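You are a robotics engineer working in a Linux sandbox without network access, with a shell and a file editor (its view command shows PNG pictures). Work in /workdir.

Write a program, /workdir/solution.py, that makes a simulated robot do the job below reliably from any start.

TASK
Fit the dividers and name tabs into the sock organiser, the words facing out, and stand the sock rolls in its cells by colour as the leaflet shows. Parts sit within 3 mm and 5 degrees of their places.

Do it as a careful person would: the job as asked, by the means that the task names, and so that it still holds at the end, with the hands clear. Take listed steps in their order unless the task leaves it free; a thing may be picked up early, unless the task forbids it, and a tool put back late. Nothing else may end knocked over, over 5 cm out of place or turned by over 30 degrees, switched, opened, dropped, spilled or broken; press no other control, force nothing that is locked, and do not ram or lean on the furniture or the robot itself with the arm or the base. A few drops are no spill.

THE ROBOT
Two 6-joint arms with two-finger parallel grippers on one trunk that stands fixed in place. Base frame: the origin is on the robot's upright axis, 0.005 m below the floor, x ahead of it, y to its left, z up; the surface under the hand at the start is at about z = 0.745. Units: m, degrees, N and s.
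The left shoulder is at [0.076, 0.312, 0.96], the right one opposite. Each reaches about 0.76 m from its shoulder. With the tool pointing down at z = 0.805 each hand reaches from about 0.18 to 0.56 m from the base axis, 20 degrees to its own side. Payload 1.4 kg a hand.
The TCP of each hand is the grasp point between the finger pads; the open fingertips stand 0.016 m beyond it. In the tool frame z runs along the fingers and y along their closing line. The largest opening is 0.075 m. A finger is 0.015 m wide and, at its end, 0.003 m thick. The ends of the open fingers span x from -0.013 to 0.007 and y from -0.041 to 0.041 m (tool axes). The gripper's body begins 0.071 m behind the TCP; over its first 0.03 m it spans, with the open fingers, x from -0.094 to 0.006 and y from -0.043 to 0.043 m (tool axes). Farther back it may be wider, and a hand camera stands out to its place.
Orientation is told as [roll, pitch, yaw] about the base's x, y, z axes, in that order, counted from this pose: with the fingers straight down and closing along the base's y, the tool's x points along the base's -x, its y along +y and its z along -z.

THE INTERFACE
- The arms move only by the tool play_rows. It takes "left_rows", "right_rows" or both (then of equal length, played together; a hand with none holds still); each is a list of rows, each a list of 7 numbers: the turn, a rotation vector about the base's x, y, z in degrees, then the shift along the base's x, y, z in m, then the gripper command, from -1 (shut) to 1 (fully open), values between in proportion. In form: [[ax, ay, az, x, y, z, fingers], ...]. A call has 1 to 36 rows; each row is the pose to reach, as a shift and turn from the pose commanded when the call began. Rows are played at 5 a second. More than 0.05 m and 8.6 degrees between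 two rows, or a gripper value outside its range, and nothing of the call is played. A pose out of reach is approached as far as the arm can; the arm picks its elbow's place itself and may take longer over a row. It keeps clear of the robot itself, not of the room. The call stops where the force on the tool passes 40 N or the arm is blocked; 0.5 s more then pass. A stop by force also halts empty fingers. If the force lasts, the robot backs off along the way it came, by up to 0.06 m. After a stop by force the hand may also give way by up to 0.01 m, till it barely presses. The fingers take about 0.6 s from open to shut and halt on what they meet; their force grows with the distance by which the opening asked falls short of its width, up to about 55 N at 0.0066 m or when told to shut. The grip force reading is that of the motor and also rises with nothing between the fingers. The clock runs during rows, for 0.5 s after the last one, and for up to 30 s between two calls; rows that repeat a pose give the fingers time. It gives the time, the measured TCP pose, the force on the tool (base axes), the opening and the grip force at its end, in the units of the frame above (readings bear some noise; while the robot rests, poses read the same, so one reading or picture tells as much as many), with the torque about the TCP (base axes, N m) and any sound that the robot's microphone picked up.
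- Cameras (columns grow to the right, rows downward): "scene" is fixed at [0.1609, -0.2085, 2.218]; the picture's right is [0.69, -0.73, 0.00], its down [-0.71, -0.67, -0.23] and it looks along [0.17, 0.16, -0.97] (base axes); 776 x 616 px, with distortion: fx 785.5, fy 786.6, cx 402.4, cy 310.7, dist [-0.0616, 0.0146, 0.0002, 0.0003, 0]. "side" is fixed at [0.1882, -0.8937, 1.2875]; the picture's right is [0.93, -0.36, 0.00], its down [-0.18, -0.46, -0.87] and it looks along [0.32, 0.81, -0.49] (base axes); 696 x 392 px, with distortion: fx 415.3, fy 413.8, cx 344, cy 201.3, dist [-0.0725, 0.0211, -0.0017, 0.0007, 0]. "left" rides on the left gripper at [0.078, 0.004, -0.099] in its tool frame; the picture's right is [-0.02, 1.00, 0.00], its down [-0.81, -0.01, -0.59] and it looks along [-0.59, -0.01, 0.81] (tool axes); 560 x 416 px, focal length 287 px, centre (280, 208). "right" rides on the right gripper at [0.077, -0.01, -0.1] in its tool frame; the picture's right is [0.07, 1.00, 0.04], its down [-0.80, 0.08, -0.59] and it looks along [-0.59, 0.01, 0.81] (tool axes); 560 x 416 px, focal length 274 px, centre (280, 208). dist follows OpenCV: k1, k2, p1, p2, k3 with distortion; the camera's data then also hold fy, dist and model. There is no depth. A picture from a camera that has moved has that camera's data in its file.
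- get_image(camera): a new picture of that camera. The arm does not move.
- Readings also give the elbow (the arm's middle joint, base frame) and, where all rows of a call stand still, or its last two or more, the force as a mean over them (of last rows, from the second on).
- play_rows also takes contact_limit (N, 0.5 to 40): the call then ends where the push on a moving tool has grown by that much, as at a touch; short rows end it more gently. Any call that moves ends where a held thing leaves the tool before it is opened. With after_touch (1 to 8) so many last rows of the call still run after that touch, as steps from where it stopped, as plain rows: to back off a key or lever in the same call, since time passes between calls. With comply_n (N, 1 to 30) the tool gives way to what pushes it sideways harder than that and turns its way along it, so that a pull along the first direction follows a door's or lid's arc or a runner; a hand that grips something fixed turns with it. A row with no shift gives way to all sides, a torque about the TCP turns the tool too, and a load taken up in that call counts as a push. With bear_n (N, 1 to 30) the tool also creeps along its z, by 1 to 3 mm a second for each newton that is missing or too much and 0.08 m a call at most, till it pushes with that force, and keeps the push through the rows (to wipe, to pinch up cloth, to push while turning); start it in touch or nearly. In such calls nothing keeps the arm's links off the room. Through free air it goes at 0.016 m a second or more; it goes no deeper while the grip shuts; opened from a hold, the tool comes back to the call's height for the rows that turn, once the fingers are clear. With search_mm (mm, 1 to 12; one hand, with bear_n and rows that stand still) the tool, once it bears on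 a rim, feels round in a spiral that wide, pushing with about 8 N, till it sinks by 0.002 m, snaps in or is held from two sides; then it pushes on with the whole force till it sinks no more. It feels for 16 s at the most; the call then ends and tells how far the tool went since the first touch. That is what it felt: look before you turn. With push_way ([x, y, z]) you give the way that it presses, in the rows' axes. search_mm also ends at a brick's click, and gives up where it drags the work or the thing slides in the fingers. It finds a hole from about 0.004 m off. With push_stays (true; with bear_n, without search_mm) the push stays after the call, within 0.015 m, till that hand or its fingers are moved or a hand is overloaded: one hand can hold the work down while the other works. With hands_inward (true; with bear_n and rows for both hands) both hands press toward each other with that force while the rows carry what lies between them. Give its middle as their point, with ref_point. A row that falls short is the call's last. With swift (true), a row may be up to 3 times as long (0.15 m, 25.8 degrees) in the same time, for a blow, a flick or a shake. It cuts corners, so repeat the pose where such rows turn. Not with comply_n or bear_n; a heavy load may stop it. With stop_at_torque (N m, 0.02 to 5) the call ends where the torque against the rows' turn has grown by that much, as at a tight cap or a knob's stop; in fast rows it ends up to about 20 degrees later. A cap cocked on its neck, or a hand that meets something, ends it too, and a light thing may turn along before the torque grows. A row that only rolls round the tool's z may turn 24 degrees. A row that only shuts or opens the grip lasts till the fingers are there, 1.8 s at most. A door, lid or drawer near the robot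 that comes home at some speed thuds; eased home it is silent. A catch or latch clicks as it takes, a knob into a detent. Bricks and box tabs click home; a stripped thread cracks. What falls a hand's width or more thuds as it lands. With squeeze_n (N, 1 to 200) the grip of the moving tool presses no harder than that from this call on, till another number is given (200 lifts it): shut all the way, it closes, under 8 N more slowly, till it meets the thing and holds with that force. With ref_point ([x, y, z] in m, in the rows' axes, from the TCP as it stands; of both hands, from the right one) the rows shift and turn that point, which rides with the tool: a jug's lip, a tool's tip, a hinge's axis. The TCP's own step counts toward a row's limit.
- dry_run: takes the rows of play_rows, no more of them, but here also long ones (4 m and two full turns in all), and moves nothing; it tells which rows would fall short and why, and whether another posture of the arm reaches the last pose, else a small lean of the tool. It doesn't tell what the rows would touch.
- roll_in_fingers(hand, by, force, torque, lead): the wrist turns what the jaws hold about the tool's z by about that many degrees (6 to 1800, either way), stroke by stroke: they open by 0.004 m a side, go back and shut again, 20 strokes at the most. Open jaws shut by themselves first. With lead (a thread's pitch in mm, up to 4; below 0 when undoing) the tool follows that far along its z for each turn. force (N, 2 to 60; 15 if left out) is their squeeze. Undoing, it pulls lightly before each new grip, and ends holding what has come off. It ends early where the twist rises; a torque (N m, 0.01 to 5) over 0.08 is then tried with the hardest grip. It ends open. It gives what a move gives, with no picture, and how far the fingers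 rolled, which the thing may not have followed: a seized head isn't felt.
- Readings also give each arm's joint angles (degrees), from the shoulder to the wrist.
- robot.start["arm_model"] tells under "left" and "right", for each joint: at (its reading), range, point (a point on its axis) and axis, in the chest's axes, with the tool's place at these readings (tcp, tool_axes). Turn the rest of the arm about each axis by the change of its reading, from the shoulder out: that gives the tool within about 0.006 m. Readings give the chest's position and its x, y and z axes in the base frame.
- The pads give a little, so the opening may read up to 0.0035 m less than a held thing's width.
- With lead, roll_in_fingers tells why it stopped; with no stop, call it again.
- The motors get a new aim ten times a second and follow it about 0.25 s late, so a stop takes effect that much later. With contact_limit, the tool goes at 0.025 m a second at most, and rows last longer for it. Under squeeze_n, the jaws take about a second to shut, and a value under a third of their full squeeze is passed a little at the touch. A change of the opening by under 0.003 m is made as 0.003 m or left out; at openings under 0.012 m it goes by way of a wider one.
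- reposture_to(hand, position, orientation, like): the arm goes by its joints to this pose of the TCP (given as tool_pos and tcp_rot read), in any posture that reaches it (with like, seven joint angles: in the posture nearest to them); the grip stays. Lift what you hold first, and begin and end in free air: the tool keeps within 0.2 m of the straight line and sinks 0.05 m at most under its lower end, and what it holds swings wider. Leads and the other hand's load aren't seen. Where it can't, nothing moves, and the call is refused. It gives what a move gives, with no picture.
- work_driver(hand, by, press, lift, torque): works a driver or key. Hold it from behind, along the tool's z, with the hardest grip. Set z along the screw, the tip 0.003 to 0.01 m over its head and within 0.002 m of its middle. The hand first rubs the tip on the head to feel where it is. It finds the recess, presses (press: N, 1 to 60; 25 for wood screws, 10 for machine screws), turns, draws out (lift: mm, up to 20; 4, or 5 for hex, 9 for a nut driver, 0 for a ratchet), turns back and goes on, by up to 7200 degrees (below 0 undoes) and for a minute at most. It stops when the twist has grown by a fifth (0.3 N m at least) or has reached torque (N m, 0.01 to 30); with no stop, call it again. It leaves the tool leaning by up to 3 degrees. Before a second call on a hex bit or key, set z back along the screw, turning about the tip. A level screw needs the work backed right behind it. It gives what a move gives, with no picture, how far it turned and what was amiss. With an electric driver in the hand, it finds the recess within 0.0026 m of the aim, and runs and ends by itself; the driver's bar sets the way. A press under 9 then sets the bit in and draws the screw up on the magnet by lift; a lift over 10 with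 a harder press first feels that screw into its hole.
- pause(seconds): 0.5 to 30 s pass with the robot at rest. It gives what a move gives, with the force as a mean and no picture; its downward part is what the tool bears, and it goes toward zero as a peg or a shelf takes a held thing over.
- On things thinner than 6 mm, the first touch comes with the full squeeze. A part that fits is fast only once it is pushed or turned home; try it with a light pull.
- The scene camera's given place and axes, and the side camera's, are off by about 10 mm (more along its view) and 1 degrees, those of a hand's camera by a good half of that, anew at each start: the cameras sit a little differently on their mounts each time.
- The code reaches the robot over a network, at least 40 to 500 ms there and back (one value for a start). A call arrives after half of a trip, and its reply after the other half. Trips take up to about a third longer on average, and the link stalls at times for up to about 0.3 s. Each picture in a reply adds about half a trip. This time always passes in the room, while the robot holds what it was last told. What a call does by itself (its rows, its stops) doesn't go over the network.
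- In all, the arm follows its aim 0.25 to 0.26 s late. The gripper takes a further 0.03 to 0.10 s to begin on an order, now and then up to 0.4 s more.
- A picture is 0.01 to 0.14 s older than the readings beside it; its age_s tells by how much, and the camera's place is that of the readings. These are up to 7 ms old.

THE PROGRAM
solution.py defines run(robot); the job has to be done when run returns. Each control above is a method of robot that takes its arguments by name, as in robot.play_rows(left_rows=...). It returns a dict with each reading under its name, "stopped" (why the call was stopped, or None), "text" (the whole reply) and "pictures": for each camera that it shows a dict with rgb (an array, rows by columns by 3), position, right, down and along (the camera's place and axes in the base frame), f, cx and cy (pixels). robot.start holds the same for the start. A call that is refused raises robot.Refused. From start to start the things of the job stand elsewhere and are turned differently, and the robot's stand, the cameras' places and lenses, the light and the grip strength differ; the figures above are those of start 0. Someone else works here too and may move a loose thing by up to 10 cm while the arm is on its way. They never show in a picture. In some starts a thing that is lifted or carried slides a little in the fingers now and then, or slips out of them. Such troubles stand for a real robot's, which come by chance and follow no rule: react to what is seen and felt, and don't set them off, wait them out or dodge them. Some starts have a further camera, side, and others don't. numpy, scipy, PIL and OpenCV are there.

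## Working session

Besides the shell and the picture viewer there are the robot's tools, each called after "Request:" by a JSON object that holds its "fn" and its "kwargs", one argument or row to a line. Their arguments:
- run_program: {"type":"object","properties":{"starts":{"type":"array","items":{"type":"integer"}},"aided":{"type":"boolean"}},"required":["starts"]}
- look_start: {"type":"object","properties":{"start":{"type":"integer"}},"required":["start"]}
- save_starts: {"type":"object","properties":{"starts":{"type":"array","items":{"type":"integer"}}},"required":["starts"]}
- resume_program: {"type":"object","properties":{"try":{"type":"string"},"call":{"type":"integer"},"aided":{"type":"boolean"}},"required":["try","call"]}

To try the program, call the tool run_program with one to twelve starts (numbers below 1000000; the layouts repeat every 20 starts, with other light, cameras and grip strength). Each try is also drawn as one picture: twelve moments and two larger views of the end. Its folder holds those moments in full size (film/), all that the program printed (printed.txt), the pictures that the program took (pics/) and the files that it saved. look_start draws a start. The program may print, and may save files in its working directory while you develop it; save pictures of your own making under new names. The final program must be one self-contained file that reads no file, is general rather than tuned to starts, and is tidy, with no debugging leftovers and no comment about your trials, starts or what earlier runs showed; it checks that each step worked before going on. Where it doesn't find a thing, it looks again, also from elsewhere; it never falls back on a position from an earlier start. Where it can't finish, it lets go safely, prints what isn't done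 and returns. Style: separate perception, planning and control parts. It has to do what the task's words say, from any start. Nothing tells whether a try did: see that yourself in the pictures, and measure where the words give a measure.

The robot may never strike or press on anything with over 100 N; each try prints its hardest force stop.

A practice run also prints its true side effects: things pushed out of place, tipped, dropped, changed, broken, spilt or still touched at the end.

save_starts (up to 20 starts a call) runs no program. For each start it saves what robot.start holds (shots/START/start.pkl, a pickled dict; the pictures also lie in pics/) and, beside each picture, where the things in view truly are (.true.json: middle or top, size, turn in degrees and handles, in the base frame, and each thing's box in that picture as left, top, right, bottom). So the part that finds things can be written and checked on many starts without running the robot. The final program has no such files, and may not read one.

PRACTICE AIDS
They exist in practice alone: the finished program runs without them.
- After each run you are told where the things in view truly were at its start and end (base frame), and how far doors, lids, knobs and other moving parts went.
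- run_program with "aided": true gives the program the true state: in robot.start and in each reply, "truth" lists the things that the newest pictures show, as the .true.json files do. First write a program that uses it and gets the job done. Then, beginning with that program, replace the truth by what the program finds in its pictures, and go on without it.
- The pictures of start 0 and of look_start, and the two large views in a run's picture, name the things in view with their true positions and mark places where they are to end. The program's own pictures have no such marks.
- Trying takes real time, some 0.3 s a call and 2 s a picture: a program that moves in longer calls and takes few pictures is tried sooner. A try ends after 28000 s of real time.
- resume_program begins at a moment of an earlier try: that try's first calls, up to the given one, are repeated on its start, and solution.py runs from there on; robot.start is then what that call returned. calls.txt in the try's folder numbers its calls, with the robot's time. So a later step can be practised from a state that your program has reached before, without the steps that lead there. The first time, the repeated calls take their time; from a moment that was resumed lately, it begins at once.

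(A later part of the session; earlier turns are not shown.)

```bash
cd /workdir && cat src/n_job.py src/l_scout.py src/j_goal.py
```

```text
# =============================================================================
# Control: the job
# =============================================================================

class Job:
    """Works through the leaflet. A misplacement of 1 is the task's limit of 3 mm or 5 degrees."""

    TRIES = 12
    LIMIT = 0.95

    def __init__(self, robot):
        self.slots = leaflet()
        self.scene = Scene(self.slots)
        self.crew = Crew(robot, self.scene)

    def misplacement(self, part, slot):
        if not part.found or (part.shape, part.colour) != (slot.shape, slot.colour):
            return np.inf
        off = inv(self.scene.organiser.pose @ slot.pose) @ part.pose
        angle = np.arccos(min(abs(off[2, 2]), 1)) if part.shape is ROLL else gap(handling(part.shape).twins, off)[1].min()
        return max(np.linalg.norm(off[:3, 3]) / (3 * MM), angle / (5 * DEG))

    def shortfall(self, slot):
        return min(self.misplacement(part, slot) for part in self.scene.parts)

    def loose_parts(self, slot):
        """The parts that are found and don't fill any other slot."""
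        return [part for part in self.scene.parts
                if part.found and all(self.misplacement(part, other) > 3 for other in self.slots if other is not slot)]

    def planner(self, part, *without):
        ground = self.scene.ground(part, *without)
        return Planner(part, {arm: Space(arm.calibration, ground) for arm in self.crew.arms})

    def survey(self):
        for thorough in (False, True, True):
            if self.scene.missing():
                with tolerated():
                    Scout(self.crew).find_missing(thorough)

    def moves(self, slot, failures):
        """Parts and moves (or None) that lead toward filling a slot, the most useful first."""
        goal, loose = Thing("place", slot.shape, self.scene.organiser.pose @ slot.pose), self.loose_parts(slot)
        fitting = [part for part in loose if np.isfinite(self.misplacement(part, slot))]
        for part in loose:
            if any(covers(goal, point) for point in apply(part.pose, part.shape.skin(0.004))):
                if part in fitting:
                    fitting = [part]
                else:
                    yield part, self.planner(part).move_aside()
        for planner in sorted(map(self.planner, fitting), key=lambda planner: planner.effort):
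            planner.shun(failures)
            yield planner.part, planner.move_to(goal.pose)
        for part, other in itertools.product(fitting, loose):
            if other is not part and gap(part.pose, other.pose)[0] < 0.15 and self.planner(part, other).move_to(goal.pose):
                yield other, self.planner(other).move_aside()

    def fill(self, slot):
        """Brings a part to a slot, and again if it doesn't sit well; less is asked each time that it was set down there."""
        failures, asked = [], 0.6
        for _ in range(self.TRIES):
            if self.shortfall(slot) < min(asked, self.LIMIT):
                return
            log("==", slot, "t", self.crew.arms[0].reply["t"], round(self.shortfall(slot), 2), "cpu", round(time.process_time()))
            part, move = next(((part, move) for part, move in self.moves(slot, failures) if move), (None, None))
            if not move:
                return
            unseen = len(self.scene.missing())
            failures.append(move)
            with tolerated():
                Transfer(self.crew, part, move).run(wary=len(failures) < 3)
                failures.pop()
                asked += 0.1 * covers(self.scene.organiser, move.place[:3, 3])
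            if len(self.scene.missing()) > unseen:
                self.survey()

    def inspect(self):
        """Looks once more at all that lies open in the organiser."""
        scout = Scout(self.crew)
        for part in self.scene.contents():
            if not self.is_buried(part.shape):
                views = scout.close_views(part, 2) + [scout.overview]
                trust = track(part, views, self.scene.standing(), pose(part.pose[:3, 3]), Transfer.LET_GO, 0.6)
                part.found = trust > Fit.CLUTTER
                log("inspect", part, len(views), round(trust, 2), round(min(self.misplacement(part, slot) for slot in self.slots), 2), (part.pose[:3, 3] / MM).round(1))
        self.survey()

    def in_order(self, slots):
        """The leaflet's order. Among the tabs, those that hang on posts go first, so that the others can be regripped there."""
        def delay(slot):
            tab = next(part for part in self.scene.parts if (part.shape, part.colour) == (TAB, slot.colour))
            return tab.pose[0, 3] - (tab.pose[2, 2] > 0.9)

        for shape, step in itertools.groupby(slots, key=lambda slot: slot.shape):
            yield from sorted(step, key=delay) if shape is TAB else step

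    def work(self):
        self.crew.set_up()
        for arm in self.crew.arms:
            self.crew.calibrate(arm)
        self.survey()
        wanting = self.slots
        for limit in (0.75, self.LIMIT, self.LIMIT):
            for slot in self.in_order(wanting):
                self.fill(slot)
            with tolerated():
                self.inspect()
            wanting = [slot for slot in self.unfilled(limit) if not self.is_buried(slot.shape)]
            if not wanting:
                break

    def unfilled(self, limit=LIMIT):
        return [slot for slot in self.slots if self.shortfall(slot) > limit]

    def is_buried(self, shape):
        """Whether this is the short dividers' shape and a long one already crosses them."""
        return shape is SHORT_DIVIDER and any(self.shortfall(slot) < 3 for slot in self.slots if slot.shape is LONG_DIVIDER)

    def finish(self):
        for arm in self.crew.arms:
            if arm.calibration:
                with tolerated():
                    if arm.load:
                        self.crew.lay_down(arm)
                    self.crew.park(arm)
        for slot in self.unfilled():
            print(f"Not done: the {slot}.")
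        if not self.unfilled():
            print("Done: the dividers, name tabs and sock rolls were all seen in their places.")


def run(robot):
    job = Job(robot)
    try:
        with tolerated():
            job.work()
    finally:
        job.finish()
class Scout:
    """Finds the parts whose places aren't known, with pictures taken while nothing else is being moved."""

    def __init__(self, crew):
        self.crew, self.scene, self.views = crew, crew.scene, []
        for arm in crew.arms:
            crew.park(arm)
        self.overview = crew.overview()
        place = find_organiser(self.scene.organiser, [self.overview], self.scene.standing())
        if ORGANISER.travel(self.scene.organiser.pose, place) > 3 * MM:
            self.scene.move_organiser(place)

    def close_views(self, thing, count):
        """Views that show a thing well from unlike directions; new ones are taken as needed."""
        top = np.r_[thing.pose[:2, 3], max(apply(thing.pose, thing.shape.corners)[:, 2].max(), 0.03)]
        for attempt in range(count + 1):
            views, rays = [], np.zeros((0, 3))
            for view in sorted(self.views, key=lambda view: gap(view.pose, thing.pose)[0]):
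                ray = view.pose[:3, 3] - top
                framed = view.shows(view.project(apply(thing.pose, thing.shape.skin(0.01)))).mean() > 0.8
                if framed and np.linalg.norm(ray) < 0.3 + thing.shape.radius and np.all(rays @ unit(ray) < np.cos(25 * DEG)):
                    views, rays = views + [view], np.vstack([rays, unit(ray)])
            if len(views) >= count or attempt == count or not self._add_view(top, rays):
                return views[:4]

    def _add_view(self, target, rays):
        def rating(_, cameras):
            toward = cameras[:, :3, 3] - target
            return 0.5 * np.minimum(unit(toward)[:, 2], 0.75) - (unit(toward) @ rays.T).max(axis=1, initial=0.4) - np.linalg.norm(toward, axis=1)

        for arm in self.crew.arms[::1 if target[1] > 0 else -1]:
            if self.crew.take_view(arm, target, (0.18, 0.27), rating):
                self.views.append(self.crew.look(arm))
                return True
        return False

    def find_missing(self, thorough):
        """Looks for the parts near where they are expected or, if thorough, everywhere and however they may lie."""
        for shapes, count in (((ROLL,), 2), ((LONG_DIVIDER, SHORT_DIVIDER), 2), ((TAB,), 3)):
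            if self.scene.missing(*shapes):
                self._hunt(shapes, count + thorough, thorough)
        for shape in (ROLL, TAB):
            self._share_out_colours([part for part in self.scene.parts if part.shape is shape])

    def _hunt(self, shapes, count, thorough):
        scene, shape, found = self.scene, shapes[-1], {}
        for part in scene.missing(*shapes):
            self.close_views(part, count)
        scene.strike_off(scene.parts, self.views)
        wanted = scene.missing(*shapes)
        charts = [Chart(view, scene.standing()) for view in self.views[-5:] + [self.overview]]
        spots, radius = np.array([part.pose[:3, 3] for part in wanted]), 1.0 if thorough else 0.16 + 0.012 * len(wanted)
        for lead in [*leads(shape, lying_turns(shape, thorough), charts, spots, radius, scene.organiser, len(wanted) + 5), *holders(shape)]:
            if len(found) < len(wanted) and overlap(Thing("", shape, lead), scene.standing(scene.tray, scene.organiser) + list(found)) < 0.3:
                views, scenery = self.close_views(Thing("", shape, lead), count) + [self.overview], scene.standing() + list(found)
                if len(views) > 1:
                    thing, trust = pin_down(shape, lead, views, scenery)
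                    trust -= max(min(off_colour(tint(thing, views, scenery), wanted)) - 0.28, 0)
                    log("   pinned", len(views), round(trust, 2), round(thing.shape.radius / MM), (thing.pose[:3, 3] / MM).round(1), (rotvec(thing.pose[:3, :3]) / DEG).round())
                    if trust > PLAUSIBLE:
                        found[thing] = views
        while found:
            thing, views = found.popitem()
            scenery = scene.standing() + list(found)
            if len(shapes) > 1:
                thing, _ = pin_down(thing.shape, thing.pose, views, scenery)
                log("   again", round(_, 2), round(thing.shape.radius / MM), (thing.pose[:3, 3] / MM).round(1), (rotvec(thing.pose[:3, :3]) / DEG).round())
            for part in scene.missing(thing.shape)[:1]:
                part.pose, part.tint, part.found = thing.pose, tint(thing, views, scenery), True

    @staticmethod
    def _share_out_colours(parts):
        """Names the colours of the parts that are found so that they fit best all together; the others get the rest."""
        found = [part for part in parts if part.found]
        misfits = np.reshape([off_colour(seen.tint, parts) ** 2 for seen in found], (-1, len(parts)))
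        order = list(linear_sum_assignment(misfits)[1])
        names = [parts[k].colour for k in order + [k for k in range(len(parts)) if k not in order]]
        for part, name in zip(sorted(parts, key=lambda part: not part.found), names):
            part.colour = name
        log("   tints", ' '.join(f"{p.colour}:{np.angle(p.tint) / DEG:.0f}/{abs(p.tint):.2f}" for p in found))


STOCK = {"short divider": (0, -0.22, 0), "long divider": (0, -0.3, 0), "name tab": (0, -0.41, 0), "sock roll": (0.05, 0.3, 0)}


@dataclass(eq=False)
class Slot:
    """One place that the leaflet shows, in the organiser's frame."""
    kind: str
    shape: Shape
    pose: np.ndarray
    colour: str
    where: str

    def __str__(self):
        return f"{self.colour} {self.kind} {self.where}".strip()


def leaflet():
    """The leaflet's slots in the order of its steps."""
    columns = (("left", PITCH), ("middle", 0.0), ("right", -PITCH))
    slots = [Slot("short divider", SHORT_DIVIDER, level(x * MM, 0, 0.03, np.pi / 2), "", f"in the {name} grooves")
             for name, x in zip(("far", "middle", "near"), ROW_GAPS[::-1])]
    slots += [Slot("long divider", LONG_DIVIDER, level(0, y * MM, 0.03, 0), "", f"in the {name} grooves")
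              for name, y in zip(("left", "right"), COLUMN_GAPS[::-1])]
    slots += [Slot("name tab", TAB, level(-0.1355, y * MM, 0.0437, -np.pi / 2), colour, f"before the {name} column")
              for colour, (name, y) in zip(("yellow", "orange", "green"), columns)]
    for (name, y), far, near in zip(columns, ("blue", "red", "teal"), ("yellow", "white", "pink")):
        slots += [Slot("sock roll", ROLL, level((1.5 - row) * PITCH * MM, y * MM, 0.039, 0), colour,
                       f"in row {row + 1} of the {name} column") for row, colour in enumerate((far, far, near, near))]
    return slots


def holders(shape):
    """The poses in which a part hangs on one of the tray's posts or stands in one of its racks."""
    perches = [level(x * MM, y * MM, 0.0174, s * np.pi / 2) for x, y in POSTS for s in (-1, 1)]
    return {TAB: perches, ROLL: []}.get(shape, [level(0, y * MM, 0.022, 0) for y in RACKS])


class Scene:
    """What is known of the things on the table. A part that isn't found has the pose near which it is expected."""

    def __init__(self, slots):
        self.tray, self.organiser = Thing("tray", TRAY, pose()), Thing("organiser", ORGANISER, pose())
        self.parts = [Thing(slot.kind, slot.shape, pose(STOCK[slot.kind]), slot.colour, found=False) for slot in slots]
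        self._ground, self._hunch = (None, None), self.organiser.pose

    def standing(self, *but):
        return [thing for thing in [self.tray, self.organiser] + self.parts if thing.found and thing not in but]

    def missing(self, *shapes):
        return [part for part in self.parts if not part.found and (not shapes or part.shape in shapes)]

    def contents(self):
        return [part for part in self.parts if part.found and covers(self.organiser, part.pose[:3, 3])]

    def ground(self, *but):
        things = self.standing(*but)
        state = np.array([thing.pose for thing in things]).tobytes()
        if self._ground[0] != state:
            self._ground = (state, Ground(things))
        return self._ground[1]

    def move_organiser(self, seen):
        """Takes in a sighting of the organiser; tells whether it, with all that is in it, now counts as moved.

        A small shift has to be seen several times.
        """
        self._hunch = place = blend(self._hunch, seen, 1 if ORGANISER.travel(self._hunch, seen) > 3 * MM else 0.25)
        if ORGANISER.travel(self.organiser.pose, place) < 1.2 * MM:
            return False
        log("!! organiser moved", between(self.organiser.pose, place) / np.repeat([MM, DEG], 3))
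        change = place @ inv(self.organiser.pose)
        for thing in self.contents() + [self.organiser]:
            thing.pose = change @ thing.pose
        return True

    def strike_off(self, parts, views):
        """Counts those of the parts as missing that are gone from their places in some close views; gives them."""
        gone = [part for part in parts
                if part.found and is_gone(part, [view for view in views if gap(view.pose, part.pose)[0] < 0.32], self.standing())]
        for part in gone:
            log("!! gone", part, (part.pose[:3, 3] / MM).round())
            part.found = False
        return gone
```

```bash
cd /workdir && cat src/f_find.py src/d_models.py
```

```text
PLAUSIBLE = 0.42
TRAY_COLOUR = (1, 0.86, 0.78)
WOOD = (30, 0.45)
TINTS = {"red sock roll": (356, 0.6), "pink sock roll": (335, 0.35), "yellow sock roll": (40, 0.63),
         "white sock roll": (0, 0.1), "teal sock roll": (194, 0.46), "blue sock roll": (231, 0.48),
         "orange name tab": (21, 0.66), "yellow name tab": (38, 0.63), "green name tab": (119, 0.4)}


def locate_fixed_camera(view, tray):
    """Finds the tray in a fixed camera's picture and sets that camera's pose in the tray's frame; gives the support."""
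    usual = Thing("tray", TRAY, level(0.45, 0.02, 0.745, 0))
    grid = lattice(np.arange(-0.16, 0.16, 0.008), np.arange(-0.2, 0.2, 0.008), np.arange(-15, 16, 1.5) * DEG)
    places, results = usual.pose @ pose(grid * (1, 1, 0), rot(grid * Z)), []
    for place in search(usual, places, spread(3, 3, 8, 0.1, 0.1, 0.5), [Sighting(view, usual, [], 4)], (4, 2.5, 1.5), 8):
        view.pose = inv(place) @ view.told
        fit = refine({view: (view.pose, spread(25, 25, 25, 1, 1, 1))}, [(view, tray)], [], (4, 2.5, 1.5, 1), 2)
        results.append((fit.support()[0], view.pose))
    support, view.pose = max(results, key=lambda result: result[0])
    return support


def find_organiser(organiser, views, scenery):
    """The pose in which some views show the organiser, if it has slid over the tray; else the one that it has."""
    likeness = Thing("organiser", ORGANISER, organiser.pose)
    fit = follow(likeness, views, [thing for thing in scenery if thing is not organiser], spread(45, 45, 0.05, 0.01, 0.01, 12), 20000)
    return likeness.pose if fit.support()[0] > PLAUSIBLE and fit.merit() > 15 else organiser.pose


def locate_hand_camera(view, covariance, landmarks, scenery):
    """Corrects a view's expected pose by the things whose places are known."""
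    def fit_from(guess):
        view.pose = guess
        return refine({view: (expected, 4 * covariance)}, [(view, thing) for thing in landmarks], scenery, (4, 2.5, 1.5, 1), 4), view.pose

    expected, doubt = view.pose, np.sqrt(np.diag(covariance))
    sightings = [Sighting(view, thing, scenery, 6) for thing in landmarks]
    results = [fit_from(expected)]
    if results[0][0].support()[0] < 0.5 or (doubt[:3].max() / 0.2 + doubt[3:].max()) * view.focal[0] > 2.5:
        steps = np.random.default_rng(0).multivariate_normal(np.zeros(6), 3 * covariance, 5000)
        results += map(fit_from, search(view, nudged(expected, steps), covariance / 9, sightings, (6, 4, 2.5, 1.5), 3))
    fit, view.pose = max(results, key=lambda result: result[0].support()[0])
    return fit


def follow(thing, views, scenery, doubt, count=1500):
    """Finds a thing near the pose in which it is expected."""
    def fit_from(guess):
        thing.pose = guess
        return refine({thing: (expected, doubt)}, [(view, thing) for view in views], scenery, (4, 2.5, 1.5)), thing.pose

    expected = thing.pose
    steps = np.random.default_rng(0).multivariate_normal(np.zeros(6), doubt, count)
    jitter = doubt / 9 * (1500 / count) ** 0.5
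    guesses = search(thing, nudged(expected, steps), jitter, [Sighting(view, thing, scenery) for view in views], (5, 3, 1.5), 3)
    fit, thing.pose = max(map(fit_from, [expected, *guesses]), key=lambda result: result[0].rank())
    return fit


def texture(thing, views, scenery, marks):
    """How well (0 to 1) the views show like edges at the marks on a thing; unseen marks count as a toss-up."""
    sightings = [s for s in (Sighting(view, thing, scenery, 2, marks) for view in views) if len(s)]
    found = sum(len(s) * s.agreement(inv(s.view.pose) @ thing.pose, np.hypot(1.5, s.wobble)) for s in sightings)
    return (found + 2) / (sum(map(len, sightings)) + 5)


def colours(thing, view, scenery, points):
    """The colours that a view shows at points on a thing, less those that are overexposed."""
    seen = Sighting(view, thing, scenery, 1, (points, np.ones_like(points)))
    rgb = view.sample(view.rgb, view.project(apply(thing.pose, seen.points))) if len(seen) else np.zeros((0, 3))
    return np.vstack([(99, 99, 99), rgb[rgb.max(axis=1) < 250]])


def tint(thing, views, scenery):
    """A thing's colour, judged against the tray's, as a complex number: its angle is the hue, its length the saturation."""
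    tray, floor = Thing("tray", TRAY, pose()), lattice(np.arange(-145, 150, 15), np.arange(-405, 410, 15), [0]) * MM
    rgb = np.concatenate([colours(thing, view, scenery, thing.shape.skin(0.002)) / np.median(colours(tray, view, scenery, floor), axis=0)
                          for view in views])
    hue, saturation, _ = cv2.cvtColor((rgb[None] * TRAY_COLOUR).astype(np.float32), cv2.COLOR_RGB2HSV)[0].T
    vivid = (saturation * np.exp(1j * hue * DEG))[saturation >= np.median(saturation)]
    return complex(np.median(vivid.real), np.median(vivid.imag))


def off_colour(seen, parts):
    """How far a seen tint is from the one that each of some parts should have."""
    hue, saturation = np.transpose([TINTS.get(str(part), WOOD) for part in parts])
    return abs(seen - saturation * np.exp(1j * hue * DEG))


def credence(thing, views, scenery, fit):
    """How sure (0 to 1) a fit is; PLAUSIBLE lies between what true parts and what clutter give."""
    share = fit.support()[0]
    if thing.shape is ROLL:
        return (share + texture(thing, views, scenery, SPIRAL)) / 2
    if thing.shape is TAB:
        return share - max(texture(thing, views, scenery, BLANK) - 0.3, 0) / 2
    return share


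def track(thing, views, scenery, frame, doubts, enough=0.85):
    """Follows a thing within ever wider doubts about a frame that is fixed to it; gives the credence.

    A wider doubt is tried unless the credence is enough, and counts only where it explains the views clearly better.
    """
    expected, results, margin = thing.pose, [], 0.16 if thing.shape.WOBBLE else 0.07
    for step, doubt in enumerate(doubts):
        thing.pose = expected
        fit = follow(thing, views, scenery, carried_over(doubt, inv(frame) @ expected), 500 * 5 ** step)
        results.append((fit.rank(margin * step), credence(thing, views, scenery, fit), thing.pose))
        log("      track", step, round(results[-1][0], 1), round(results[-1][1], 2), np.array([fit.support(v) for v in views]).ravel(), between(frame, thing.pose @ inv(expected) @ frame) / np.repeat([MM, DEG], 3))
        _, trust, thing.pose = max(results, key=lambda result: result[0])
        if trust > (PLAUSIBLE + 0.08 if step else enough):
            break
    return trust


def is_gone(thing, views, scenery):
    """Whether the views show a thing's place well, but not the thing."""
    likeness, others = Thing(thing.kind, thing.shape, thing.pose), [other for other in scenery if other is not thing]
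    fit = refine({likeness: (thing.pose, spread(1, 1, 1, 1, 1, 1))}, [(view, likeness) for view in views], others)
    return fit.expected() > 80 and credence(likeness, views, others, fit) < PLAUSIBLE - 0.04


def clearances(thing, local, scenery):
    """How far points of a thing lie outside the table and all other things."""
    points = apply(thing.pose, local)
    apart = [other.shape.distance(apply(inv(other.pose), points), 0.01) for other in scenery if other is not thing]
    return np.min(apart + [points[:, 2] - TABLE], axis=0)


def overlap(thing, scenery):
    """The share of a thing that would lie inside others."""
    return np.mean(clearances(thing, thing.shape.core, scenery) < -0.5 * MM - thing.shape.WOBBLE)


def oddity(thing, scenery):
    """How much it speaks against a pose that the thing would lie inside other things, or on nothing."""
    return 3 * overlap(thing, scenery) + max(clearances(thing, thing.shape.skin(0.004), scenery).min() - 3 * MM, 0) / 0.03


def lying_turns(shape, thorough):
    """The rotations in which a shape usually lies on a flat top, or all in which it can, as far as its outline tells them apart."""
    upright, flat = np.eye(3)[None], rot(X * np.pi / 2)
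    if shape is TAB:
        return spun(rot([0 * X, X * np.pi / 2, Y * np.pi / 2]), 10, 180)
    if shape is ROLL:
        return np.concatenate([upright, spun(flat, 10, 180)]) if thorough else upright
    return np.concatenate([spun(upright, 1.5, 180), spun(flat, 2)]) if thorough else rot(np.arange(-15, 16)[:, None] * DEG * Z)


def leads(shape, turns, charts, spots, radius, organiser, count):
    """Poses near some spots in which the charts may show a shape, the likeliest first."""
    tile, heights = 0.04, [1, 5, 9, 13, 17] if shape is TAB else [shape.corners[:, 2].max() / MM - 1]
    centres = lattice(np.arange(-0.2, 0.3, tile) + tile / 2, np.arange(-0.6, 0.59, tile) + tile / 2, [0])
    poses, scores = [], []
    for centre in centres[cKDTree(spots[:, :2]).query(centres[:, :2])[0] < radius]:
        floors = [0, 8, 30, 52] if covers(organiser, centre, tile / 2) else [0]
        grid = lattice(*[np.arange(-tile / 2, tile / 2, 2 * MM)] * 2, np.unique(np.add.outer(floors, heights)) * MM)
        table = sum(chart.sweep(shape, turns, centre + grid, colourful=shape is TAB) for chart in charts)
        best = np.argsort(-table.max(axis=0))[:200]
        poses.append(pose(centre + grid[best], turns[table.argmax(axis=0)[best]]))
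        scores.append(table.max(axis=0)[best])
    poses, scores = np.concatenate(poses), np.concatenate(scores)
    for _ in range(count):
        lead = poses[scores.argmax()]
        log("   lead", round(float(scores.max()) - 0.353 * len(charts), 2), (lead[:3, 3] / MM).round())
        scores[shape.distance(apply(inv(lead), poses[:, :3, 3]), 0.03) < 6 * MM + 0.25 * np.ptp(shape.corners[:, 1])] = 0
        yield lead


def pin_down(shape, lead, views, scenery):
    """Fits a shape, or the other divider's, to a lead in close views, whichever way it lies; gives the thing and its credence."""
    results = []

    def attempt(shape, guess, doubt, count):
        thing = Thing("", shape, guess)
        fit = (follow(thing, views, scenery, doubt, count) if count else
               refine({thing: (guess, doubt)}, [(view, thing) for view in views], scenery, (6, 3, 1.5)))
        trust = credence(thing, views, scenery, fit) - oddity(thing, scenery)
        results.append(((trust - Fit.CLUTTER) * fit.expected(), thing, trust))

    def best():
        return max(results, key=lambda result: result[0])[1:]

    if shape is TAB:
        turns, places = spun(turn_onto(directions(200), Z), 12), lead[:3, 3] + lattice(*[np.arange(-9, 10, 2) * MM] * 3)
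        table = sum(Chart(view, []).sweep(shape, turns, places) for view in views)
        for row in np.argsort(-table.max(axis=1))[:20]:
            attempt(TAB, pose(places[table[row].argmax()], turns[row]), spread(4, 4, 4, 15, 15, 15), 0)
        for flipped in best()[0].pose @ pose(rotation=rot(np.eye(3) * np.pi)):
            attempt(TAB, flipped, spread(1, 1, 2, 5, 2, 2), 300)
        return best()
    attempt(shape, lead, spread(3, 3, 3, 2, 2, 2) if shape is ROLL else spread(20, 3, 3, 4, 1, 1.5), 3000)
    if best()[1] < PLAUSIBLE + 0.05:
        nearer = shifted(lead, 0.02 * unit(views[-1].pose[:3, 3] - lead[:3, 3]))
        attempt(shape, nearer, spread(12, 12, 20, 35, 35, 35) if shape is ROLL else spread(20, 15, 15, 70, 7, 7), 30000)
    if shape is not ROLL:
        for _, board, _ in list(results):
            for kind, flip, shift in itertools.product((SHORT_DIVIDER, LONG_DIVIDER), (0, np.pi), (-1, 0, 1)):
                by_notch = shift * PITCH * MM * (1 if kind is shape else 0.5)
                attempt(kind, board.pose @ pose(by_notch * X, rot(flip * X)), spread(12, 0.7, 0.7, 2, 0.3, 0.3), 200)
    return best()


# =============================================================================
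# Perception: models of the things and of the robot, in the tray's frame
# =============================================================================

TABLE = -6 * MM
PITCH = 67.0
ROW_GAPS = (-PITCH, 0.0, PITCH)
COLUMN_GAPS = (-PITCH / 2, PITCH / 2)
RACKS = (-165, -207, -249, -291, -333)
POSTS = ((-85, -390), (0, -390), (85, -390))


def tray_shape():
    pieces = [block((-158.4, 158.4), (-423.5, 423.5), (-5, 0))]
    for s in (-1, 1):
        pieces += [block((s * 158.4, s * 165), (-430, 430), (-5, 4.6)), block((-158.4, 158.4), (s * 423.5, s * 430), (-5, 4.6))]
        pieces += [block((x - 9.8, x + 9.8), (y + s * 3.7, y + s * 11.7), (0, 15.8)) for y in RACKS for x in (-40, 40)]
    return Shape(pieces + [block((x - 3.9, x + 3.9), (y - 19.7, y + 19.7), (0, 25.7)) for x, y in POSTS])


def organiser_shape():
    pieces = [block((-131.5, 131.5), (-98, 98), (0, 8))]
    for s in (-1, 1):
        pieces += [block((s * 131.5, s * 139.5), (-106, 106), (0, 52)), block((-131.5, 131.5), (s * 98, s * 106), (0, 52))]
        for k in (-1, 1):
            rib = [(k * 3, 8), (k * 7, 8), (k * 7, 51), (k * 5.7, 51), (k * 3, 45)]
            pieces += [prism([(x + a, z) for a, z in rib], 1, (s * 93.2, s * 98)) for x in ROW_GAPS]
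            pieces += [prism([(y + a, z) for a, z in rib], 0, (s * 126.7, s * 131.5)) for y in COLUMN_GAPS]
    return Shape(pieces)


def divider_shape(length, notches, opening):
    """A board along x whose notches open upward (1) or downward (-1)."""
    def panel(a, b, way):
        outline = [(a, 0), (b, 0), (b, 19.5), (b - 2.5, 22), (a + 2.5, 22), (a, 19.5)]
        return prism([(x, z * way) for x, z in outline], 1, (-2.5, 2.5))

    ends = [-length / 2] + [x + s * 3 for x in notches for s in (-1, 1)] + [length / 2]
    return Shape([panel(ends[0], ends[-1], -opening)] + [panel(a, b, opening) for a, b in zip(ends[::2], ends[1::2])])


def tab_shape():
    """A clip along x whose longer leg, with the word, is on the side of -y."""
    def leg(side, end):
        outline = [(4.5, 8.3), (7.3, 8.3), (7.3, end), (6.8, end), (4.5, end + 3)]
        return prism([(side * y, z) for y, z in outline], 0, (-18, 18))

    return Shape([block((-18, 18), (-7.3, 7.3), (8.3, 14)), leg(-1, -14), leg(1, -6)])


TRAY = tray_shape()
ORGANISER = organiser_shape()
SHORT_DIVIDER = divider_shape(193, COLUMN_GAPS, 1)
LONG_DIVIDER = divider_shape(260, ROW_GAPS, -1)
TAB = tab_shape()
ROLL = Drum(25, 62, 20, 53)


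def covers(thing, point, margin=0.0):
    """Whether a point lies within a thing's bounds, as seen from above."""
    return np.all(np.abs(apply(inv(thing.pose), point))[:2] < thing.shape.corners.max(axis=0)[:2] + margin)


def spiral_marks():
    """Points on a roll's ends, and the way that its winding runs there."""
    turns = rot(np.arange(40)[:, None] * np.pi / 20 * Z)
    points = carried(pose(rotation=turns), lattice([6, 9, 12, 15], [0], [-31, 31]) * MM).reshape(-1, 3)
    return points, unit(np.cross(Z, points))


def letter_marks(side, heights):
    """Points on one of a tab's faces, and the way that the upright strokes of a word would run there."""
    points = lattice(np.arange(-12, 13), [side * 7.3], heights) * MM
    return points, np.tile(Z, (len(points), 1))


SPIRAL = spiral_marks()
BLANK = tuple(map(np.concatenate, zip(letter_marks(-1, np.arange(6, 11)), letter_marks(1, np.arange(-3, 11)))))


def finger_shape(side):
    """A finger in the tool's axes with its pad at y = 0."""
    sections = [(16, -4, 6.5, 2.8), (1, -19, 7.5, 4.3), (-9, -27.5, 7.5, 6), (-24, -41.5, 8, 11), (-40, -63, 8, 18),
                (-51, -93, 9, 22), (-71, -94, 10, 26)]
    rings = np.array([[(x, side * y, z) for x in (back, front) for y in (0, thick)] for z, back, front, thick in sections])
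    return Shape([np.concatenate(pair) * MM for pair in zip(rings, rings[1:])], rough=True)


WIDEST = 0.075
FINGERS = {side: finger_shape(side) for side in (-1, 1)}
PALM = Shape([block((-94, 10), (-46, 46), (-95, -71)), block((-95, -70), (-18, 18), (-132, -95)),
              Drum(31, 110, 28, 104).corners[::4] + (-0.044, 0, -0.15)], rough=True)
LENS = Shape([block((-13, 13), (-13, 13), (-24, 2))], rough=True)
SHELF = Shape([block((-100, 163), (-425, 425), (825, 893))], rough=True)


def hand_parts(tool, opening):
    return [Thing("finger", FINGERS[s], tool @ pose(Y * s * opening / 2)) for s in (-1, 1)] + [Thing("palm", PALM, tool)]


def arm_parts(frames, camera):
    """Rough bodies of an arm's links and of its camera, from the frames of its joints."""
    def limb(a, b, radius):
        ball = unit(np.array([p for p in itertools.product((-1, 0, 1), repeat=3) if any(p)])) * radius
        return np.concatenate([a + ball, b + ball])

    at = [f[:3, 3] for f in frames]
    limbs = [limb(at[0] - 0.05 * Z, at[1], 0.05), limb(at[1], at[2], 0.05), limb(at[2], apply(frames[2], (0.06, 0, 0.06)), 0.05),
             limb(apply(frames[2], (0.06, 0, 0.06)), at[3], 0.042), limb(at[3], apply(frames[3], (0.07, 0, -0.074)), 0.048),
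             limb(apply(frames[6], (-0.03, 0, -0.13)), camera[:3, 3], 0.007)]
    return [Thing("arm", Shape(limbs, rough=True), pose()), Thing("camera", LENS, camera)]
```

```bash
cd /workdir && cat src/e_fit.py
```

```text
class View:
    """One picture, with its camera's lens and pose and the parts of the robot that may stand in its way."""

    DIRECTIONS = 12
    EIGHTHS = np.arange(256, dtype=np.float32) / 8

    def __init__(self, picture):
        self.rgb = np.ascontiguousarray(picture["rgb"], dtype=np.uint8)
        self.size = np.array(self.rgb.shape[1::-1])
        self.focal = np.array([picture["f"], picture.get("fy", picture["f"])], float)
        self.centre = np.array([picture["cx"], picture["cy"]]) - 0.5
        self.dist = np.array(picture.get("dist", np.zeros(5)), float)
        axes = np.array([picture["right"], picture["down"], picture["along"]]).T
        self.told = pose(picture["position"], rot(rotvec(axes)))
        self.pose = self.told
        self.blocked = np.zeros(self.rgb.shape[:2], np.uint8)
        self.tones = cv2.GaussianBlur(np.sqrt(self.rgb.astype(np.float32) + 20) * 24, (0, 0), 0.7)
        steps = np.linalg.norm(self.tones[::3, 2:] - self.tones[::3, :-2], axis=2) / 2
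        self.grain = max(float(np.median(steps)), 0.6)

    def pixels(self, local):
        """Picture places of points given in the camera's axes."""
        depth = np.maximum(local[..., 2], 0.01)
        x, y = local[..., 0] / depth, local[..., 1] / depth
        if self.dist.any():
            k1, k2, p1, p2, k3 = self.dist
            r = np.minimum(x * x + y * y, 2.0)
            scale = 1 + r * (k1 + r * (k2 + r * k3))
            x, y = (x * scale + 2 * p1 * x * y + p2 * (r + 2 * x * x),
                    y * scale + 2 * p2 * x * y + p1 * (r + 2 * y * y))
        return np.stack([x, y], axis=-1) * self.focal + self.centre

    def project(self, points):
        return self.pixels(apply(inv(self.pose), points))

    def onto(self, pixels, height):
        """Where the rays through pixels meet a level plane."""
        lens = np.array([[self.focal[0], 0, self.centre[0]], [0, self.focal[1], self.centre[1]], [0, 0, 1]])
        flat = cv2.undistortPoints(np.array(pixels, float).reshape(-1, 1, 2), lens, self.dist)[:, 0]
        rays = np.c_[flat, np.ones(len(flat))] @ self.pose[:3, :3].T
        return self.pose[:3, 3] + rays * ((height - self.pose[2, 3]) / np.minimum(rays[:, 2], -1e-3))[:, None]

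    def shows(self, pixels, border=3):
        inside = np.all((pixels >= border) & (pixels <= self.size - 1 - border), axis=-1)
        at = np.clip(np.rint(pixels), 0, self.size - 1).astype(int)
        return inside & (self.blocked[at[..., 1], at[..., 0]] == 0)

    def sample(self, image, pixels):
        flat = pixels.reshape(len(pixels), -1, 2).astype(np.float32)
        values = cv2.remap(image, flat, None, cv2.INTER_LINEAR, borderMode=cv2.BORDER_REPLICATE)
        return values.reshape(pixels.shape[:-1] + image.shape[2:])

    def silhouette(self, things, grow=0):
        mask = np.zeros(self.rgb.shape[:2], np.uint8)
        for thing in things:
            for piece in thing.shape.pieces:
                local = apply(inv(self.pose) @ thing.pose, piece)
                if local[:, 2].max() > 0.02:
                    corners = np.rint(np.clip(self.pixels(local), -4000, 4000) * 8).astype(np.int32)
                    cv2.fillConvexPoly(mask, cv2.convexHull(corners), 1, shift=3)
        return cv2.dilate(mask, disc(grow)) if grow else mask

    @classmethod
    def bins(cls, along):
        return np.rint(np.arctan2(along[..., 0], -along[..., 1]) / np.pi * cls.DIRECTIONS).astype(int) % cls.DIRECTIONS

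    def oddness(self):
        """How much (0 to 1) each pixel's colour, whatever its brightness, differs from its surroundings."""
        ratio = np.log((cv2.GaussianBlur(self.rgb, (0, 0), 0.7) + np.float32(12)) / (cv2.medianBlur(self.rgb, 75) + np.float32(12)))
        return np.tanh(ratio.std(axis=2) / 0.115)

    def edge_maps(self):
        """For each direction of a normal, every pixel's distance to the nearest such edge, in eighths of a pixel."""
        smooth = cv2.GaussianBlur(self.tones, (0, 0), 0.7)
        gx, gy = (cv2.Sobel(smooth, cv2.CV_32F, *order) / 8 for order in ((1, 0), (0, 1)))
        xx, xy, yy = (gx * gx).sum(axis=2), (gx * gy).sum(axis=2), (gy * gy).sum(axis=2)
        angle, strength = np.arctan2(2 * xy, xx - yy) / 2, np.sqrt(xx + yy) / self.grain * 50
        edges = cv2.Canny((strength * np.cos(angle)).astype(np.int16), (strength * np.sin(angle)).astype(np.int16),
                          90, 170, L2gradient=True) > 0
        bins = np.rint(angle / np.pi * self.DIRECTIONS * 2).astype(np.int16)
        others = (~edges | ((bins - 2 * k + 2) % (2 * self.DIRECTIONS) > 4) for k in range(self.DIRECTIONS))
        return np.array([cv2.convertScaleAbs(cv2.distanceTransform(mask.astype(np.uint8), cv2.DIST_L2, 3), alpha=8) for mask in others])


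def disc(radius):
    return cv2.getStructuringElement(cv2.MORPH_ELLIPSE, (2 * radius + 1, 2 * radius + 1))


class Sighting:
    """The edges of one thing that one view should show, and the picture's edges found beside them."""

    def __init__(self, view, thing, others, spacing=3.0, marks=None):
        self.view, self.thing = view, thing
        eye = apply(inv(thing.pose), view.pose[:3, 3])
        self.points, self.tangents = marks or thing.shape.edges(eye)
        self.wobble = thing.shape.WOBBLE * view.focal[0] / max(np.linalg.norm(eye), 0.1)
        local, pixels, along = self.seen_from(inv(view.pose) @ thing.pose)
        thinned = np.arange(len(local)) * 0.618034 % 1 < np.linalg.norm(along, axis=1) / spacing
        index = np.flatnonzero(view.shows(pixels) & (local[:, 2] > 0.03) & thinned)
        for other in dict.fromkeys([thing, *others]):
            if len(index):
                extent = view.project(apply(other.pose, other.shape.corners))
                behind = np.all((pixels[index] > extent.min(axis=0) - 2) & (pixels[index] < extent.max(axis=0) + 2), axis=1)
                if behind.any():
                    back = inv(other.pose)
                    behind[behind] = other.shape.hides(apply(back, view.pose[:3, 3]),
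                                                       apply(back @ thing.pose, self.points[index[behind]]))
                    index = index[~behind]
        self.points, self.tangents = self.points[index], self.tangents[index]

    def __len__(self):
        return len(self.points)

    def seen_from(self, relative, every=1):
        """Camera points, pixels and the edges' run in the picture, for one or many poses of the thing in the camera."""
        turn = np.swapaxes(relative[..., :3, :3], -1, -2)
        local = self.points[::every] @ turn + relative[..., None, :3, 3]
        pixels = self.view.pixels(local)
        return local, pixels, self.view.pixels(local + self.tangents[::every] @ turn * Shape.SPACING) - pixels

    def agreement(self, relative, blur, most=160):
        """How well (0 to 1) the edges lie on like edges of the picture, for each of many poses."""
        _, pixels, along = self.seen_from(relative, len(self) // most + 1)
        at = np.clip(np.rint(pixels), 0, self.view.size - 1).astype(int)
        near = (1 / (1 + (View.EIGHTHS / blur) ** 2))[self.view.edge_maps[View.bins(along), at[..., 1], at[..., 0]]]
        return np.where(self.view.shows(pixels), near, 0.3).mean(axis=-1)

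    def measure(self, radius):
        """Finds the strongest steps of colour across each edge point."""
        view = self.view
        _, self.origins, along = self.seen_from(inv(view.pose) @ self.thing.pose)
        along = unit(along)
        self.normals = along[:, ::-1] * (1, -1)
        offsets = np.arange(-radius - 1.5, radius + 1.6, 0.5)
        line = self.origins[:, None] + offsets[:, None] * self.normals[:, None]
        profile = sum(view.sample(view.tones, line + k * along[:, None]) for k in (-1.3, 0, 1.3)) / 3
        step = np.linalg.norm(profile[:, 3:] - profile[:, :-3], axis=2) / 1.5 / view.grain
        before, here, after = step[:, :-2], step[:, 1:-1], step[:, 2:]
        peaks = np.where((here >= before) & (here > after) & (here > 1.6), here, 0)
        places = offsets[2:-3] + 0.25 + 0.25 * (before - after) / np.minimum(before - 2 * here + after, -1e-6)
        best = np.argsort(-peaks, axis=1)[:, :3]
        self.offsets = np.take_along_axis(places, best, axis=1)
        strength = np.take_along_axis(peaks, best, axis=1)
        self.quality = strength ** 2 / (strength ** 2 + 16)

    def residuals(self, spread):
        """Pixel misses, their weights, and how they change with the camera's pose and with the thing's."""
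        relative = inv(self.view.pose) @ self.thing.pose
        local = apply(relative, self.points)
        misses = ((self.view.pixels(local) - self.origins) * self.normals).sum(axis=1)[:, None] - self.offsets
        weights = self.quality / (1 + (misses / spread) ** 2) ** 2
        pick = np.arange(len(self)), weights.argmax(axis=1)
        across = self.normals * self.view.focal / local[:, 2:]
        pull = np.c_[across, -(across * local[:, :2]).sum(axis=1) / local[:, 2]]
        own = pull @ relative[:3, :3]
        return misses[pick], weights[pick], -np.c_[pull, np.cross(local, pull)], np.c_[own, np.cross(self.points, own)]


def spread(x, y, z, about_x, about_y, about_z):
    """A pose's covariance in its own axes, from deviations in millimetres and degrees."""
    return np.diag(np.square([x * MM, y * MM, z * MM, about_x * DEG, about_y * DEG, about_z * DEG]))


def carried_over(covariance, t):
    """From one pose's covariance, that of a second pose which is fixed at t in the first."""
    turn, lever = t[:3, :3].T, np.cross(t[:3, 3], np.eye(3))
    change = np.block([[turn, turn @ lever], [0 * turn, turn]])
    return change @ covariance @ change.T


@dataclass
class Fit:
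    CLUTTER = 0.35

    covariance: dict
    matches: dict

    def _weights(self, subject):
        return np.concatenate([[0.0]] + [w for pair, w in self.matches.items() if subject is None or subject in pair])

    def expected(self, subject=None):
        return len(self._weights(subject))

    def support(self, subject=None):
        """The share of the expected edge points that were found, and their number."""
        return self._weights(subject).mean(), self._weights(subject).sum()

    def merit(self, subject=None):
        """How many more edge points were found than clutter would give."""
        return (self._weights(subject) - self.CLUTTER).sum()

    def rank(self, discount=0.0):
        """For choosing among poses of one thing. The points of one view err together, so they count by the root of their number."""
        return sum(((1 - discount) * w.mean() - self.CLUTTER) * np.sqrt(len(w)) for w in self.matches.values())


def refine(priors, pairs, scenery, radii=(4, 2, 1.5), spacing=3.0):
    """Moves the views and things in priors ({subject: (mean pose, covariance)}) till the edges of the pairs fit."""
    slots = {subject: slice(6 * k, 6 * k + 6) for k, subject in enumerate(priors)}
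    size = 6 * len(slots)
    for radius in radii:
        sightings = [s for s in (Sighting(view, thing, scenery, spacing) for view, thing in pairs) if len(s)]
        for s in sightings:
            s.measure(round(2 * np.hypot(radius, s.wobble)) / 2)
        for width in np.array([1, 0.8, 0.6, 0.5, 0.5]) * radius + 0.25:
            normal, slope, matches = np.zeros((size, size)), np.zeros(size), {}
            for subject, (mean, covariance) in priors.items():
                weight = np.linalg.inv(covariance)
                normal[slots[subject], slots[subject]] = weight
                slope[slots[subject]] = weight @ between(mean, subject.pose)
            for s in sightings:
                misses, weights, *changes = s.residuals(np.hypot(width, s.wobble))
                matches[s.view, s.thing] = weights
                jacobian = np.zeros((len(s), size))
                for subject, change in zip((s.view, s.thing), changes):
                    if subject in slots:
                        jacobian[:, slots[subject]] = change
                weighted = jacobian.T * weights / (width ** 2 + s.wobble ** 2)
                normal += weighted @ jacobian
                slope += weighted @ misses
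            step = -np.linalg.solve(normal, slope)
            for subject, slot in slots.items():
                subject.pose = nudged(subject.pose, step[slot])
    covariance = np.linalg.inv(normal)
    return Fit({subject: covariance[slot, slot] for subject, slot in slots.items()}, matches)


def search(subject, guesses, jitter, sightings, blurs, keep=4):
    """The few best of many guessed poses of a view or thing, improved by shaking them ever less."""
    rng = np.random.default_rng(len(guesses))
    root = np.linalg.cholesky(jitter)
    sightings = [s for s in sightings if len(s)]
    total = sum(map(len, sightings))

    def score(poses, blur):
        return sum((len(s) * s.agreement(inv(poses) @ s.thing.pose if s.view is subject else inv(s.view.pose) @ poses,
                                         blur, 1 + 200 * len(s) // total) for s in sightings), np.zeros(poses.shape[:-2]))

    scores = np.concatenate([score(guesses[k:k + 1000], blurs[0]) for k in range(0, len(guesses), 1000)])
    best = guesses[np.argsort(-scores)[:10 * keep]]
    for blur, count in zip(blurs, np.geomspace(8 * keep, keep, len(blurs)).round().astype(int)):
        for _ in range(2):
            steps = rng.normal(size=(len(best), 24, 6)) @ root.T * blur / blurs[0]
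            steps[:, 0] = 0
            brood = nudged(best[:, None], steps)
            scores = score(brood, blur)
            best = brood[np.arange(len(best)), scores.argmax(axis=1)]
        best = best[np.argsort(-scores.max(axis=1))[:count]]
    return best


class Chart:
    """A view's evidence for unknown things, laid out on a level plane, where sliding a shape over the table is a mere shift.

    Its layers tell the nearness of unexplained edges for each direction, and lastly how oddly coloured each spot is.
    """

    CELL, HEIGHT = 1.5 * MM, 0.02
    CORNER, CELLS = np.array([-0.4, -0.8]), np.array([620, 1070])

    def __init__(self, view, known):
        self.view, self.eye = view, view.pose[:3, 3]
        spots = lattice(*(a + np.arange(n) * self.CELL for a, n in zip(self.CORNER, self.CELLS)), [self.HEIGHT])
        spots = apply(inv(view.pose), spots).reshape(*self.CELLS, 3).astype(np.float32)
        pixels = view.pixels(spots).astype(np.float32)
        shown, miss = view.shows(pixels), 8 * np.maximum(np.float32(2 * MM * view.focal[0]) / np.maximum(spots[..., 2], 0.1), 1.2)
        nearness = (1 / (1 + (view.sample(edges, pixels) / miss) ** 2) for edges in self._unexplained(known))
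        layers = itertools.chain((near - 0.7 * (cv2.blur(near, (27, 27)) - 0.2) for near in nearness), [view.sample(view.oddness, pixels)])
        self.layers = np.array([np.where(shown, cv2.convertScaleAbs(np.maximum(layer, 0), alpha=255), np.uint8(90)) for layer in layers])

    def _unexplained(self, known):
        explained = np.zeros(self.view.edge_maps.shape, np.uint8)
        for thing in known:
            _, pixels, along = Sighting(self.view, thing, known, 1).seen_from(inv(self.view.pose) @ thing.pose)
            columns, rows = np.rint(pixels).astype(int).T
            explained[(View.bins(along) + np.arange(-1, 2)[:, None]) % View.DIRECTIONS, rows, columns] = 3 * 8
        return np.maximum(self.view.edge_maps, [cv2.dilate(layer, disc(2)) for layer in explained])

    def _address(self, points):
        rays = points - self.eye
        spots = self.eye[:2] + rays[..., :2] * (self.HEIGHT - self.eye[2]) / np.minimum(rays[..., 2:], -MM)
        return (np.rint(np.clip((spots - self.CORNER) / self.CELL, 0, self.CELLS - 1)) @ (self.CELLS[1], 1)).astype(np.int32)

    def sweep(self, shape, turns, places, colourful=False):
        """How well a shape fits, for each of many rotations (rows) at each of many nearby places (columns)."""
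        centre = places.mean(axis=0)
        aspects = np.array([shape.aspect(int(index)) for index in ((self.eye - centre) @ turns @ Shape.OUTLOOKS.T).argmax(axis=1)])
        points, tangents, skin = np.moveaxis(aspects @ np.swapaxes(turns, 1, 2)[:, None], 1, 0)
        layers = View.bins(self.view.project(centre + points + tangents * MM) - self.view.project(centre + points))
        probes = self._address(centre + points) + (layers * self.layers[0].size).astype(np.int32)
        if colourful:
            probes = np.hstack([probes, self._address(centre + skin[:, ::3]) + View.DIRECTIONS * self.layers[0].size])
        shifts, which = np.unique(self._address(places) - self._address(centre), return_inverse=True)
        sums = [self.layers.take(some[..., None] + shifts, mode="clip").sum(axis=1, dtype=np.uint16)
                for some in np.array_split(probes, len(probes) * len(shifts) // 20000 + 1)]
        return np.concatenate(sums)[:, which] / np.float32(255 * probes.shape[1])
```

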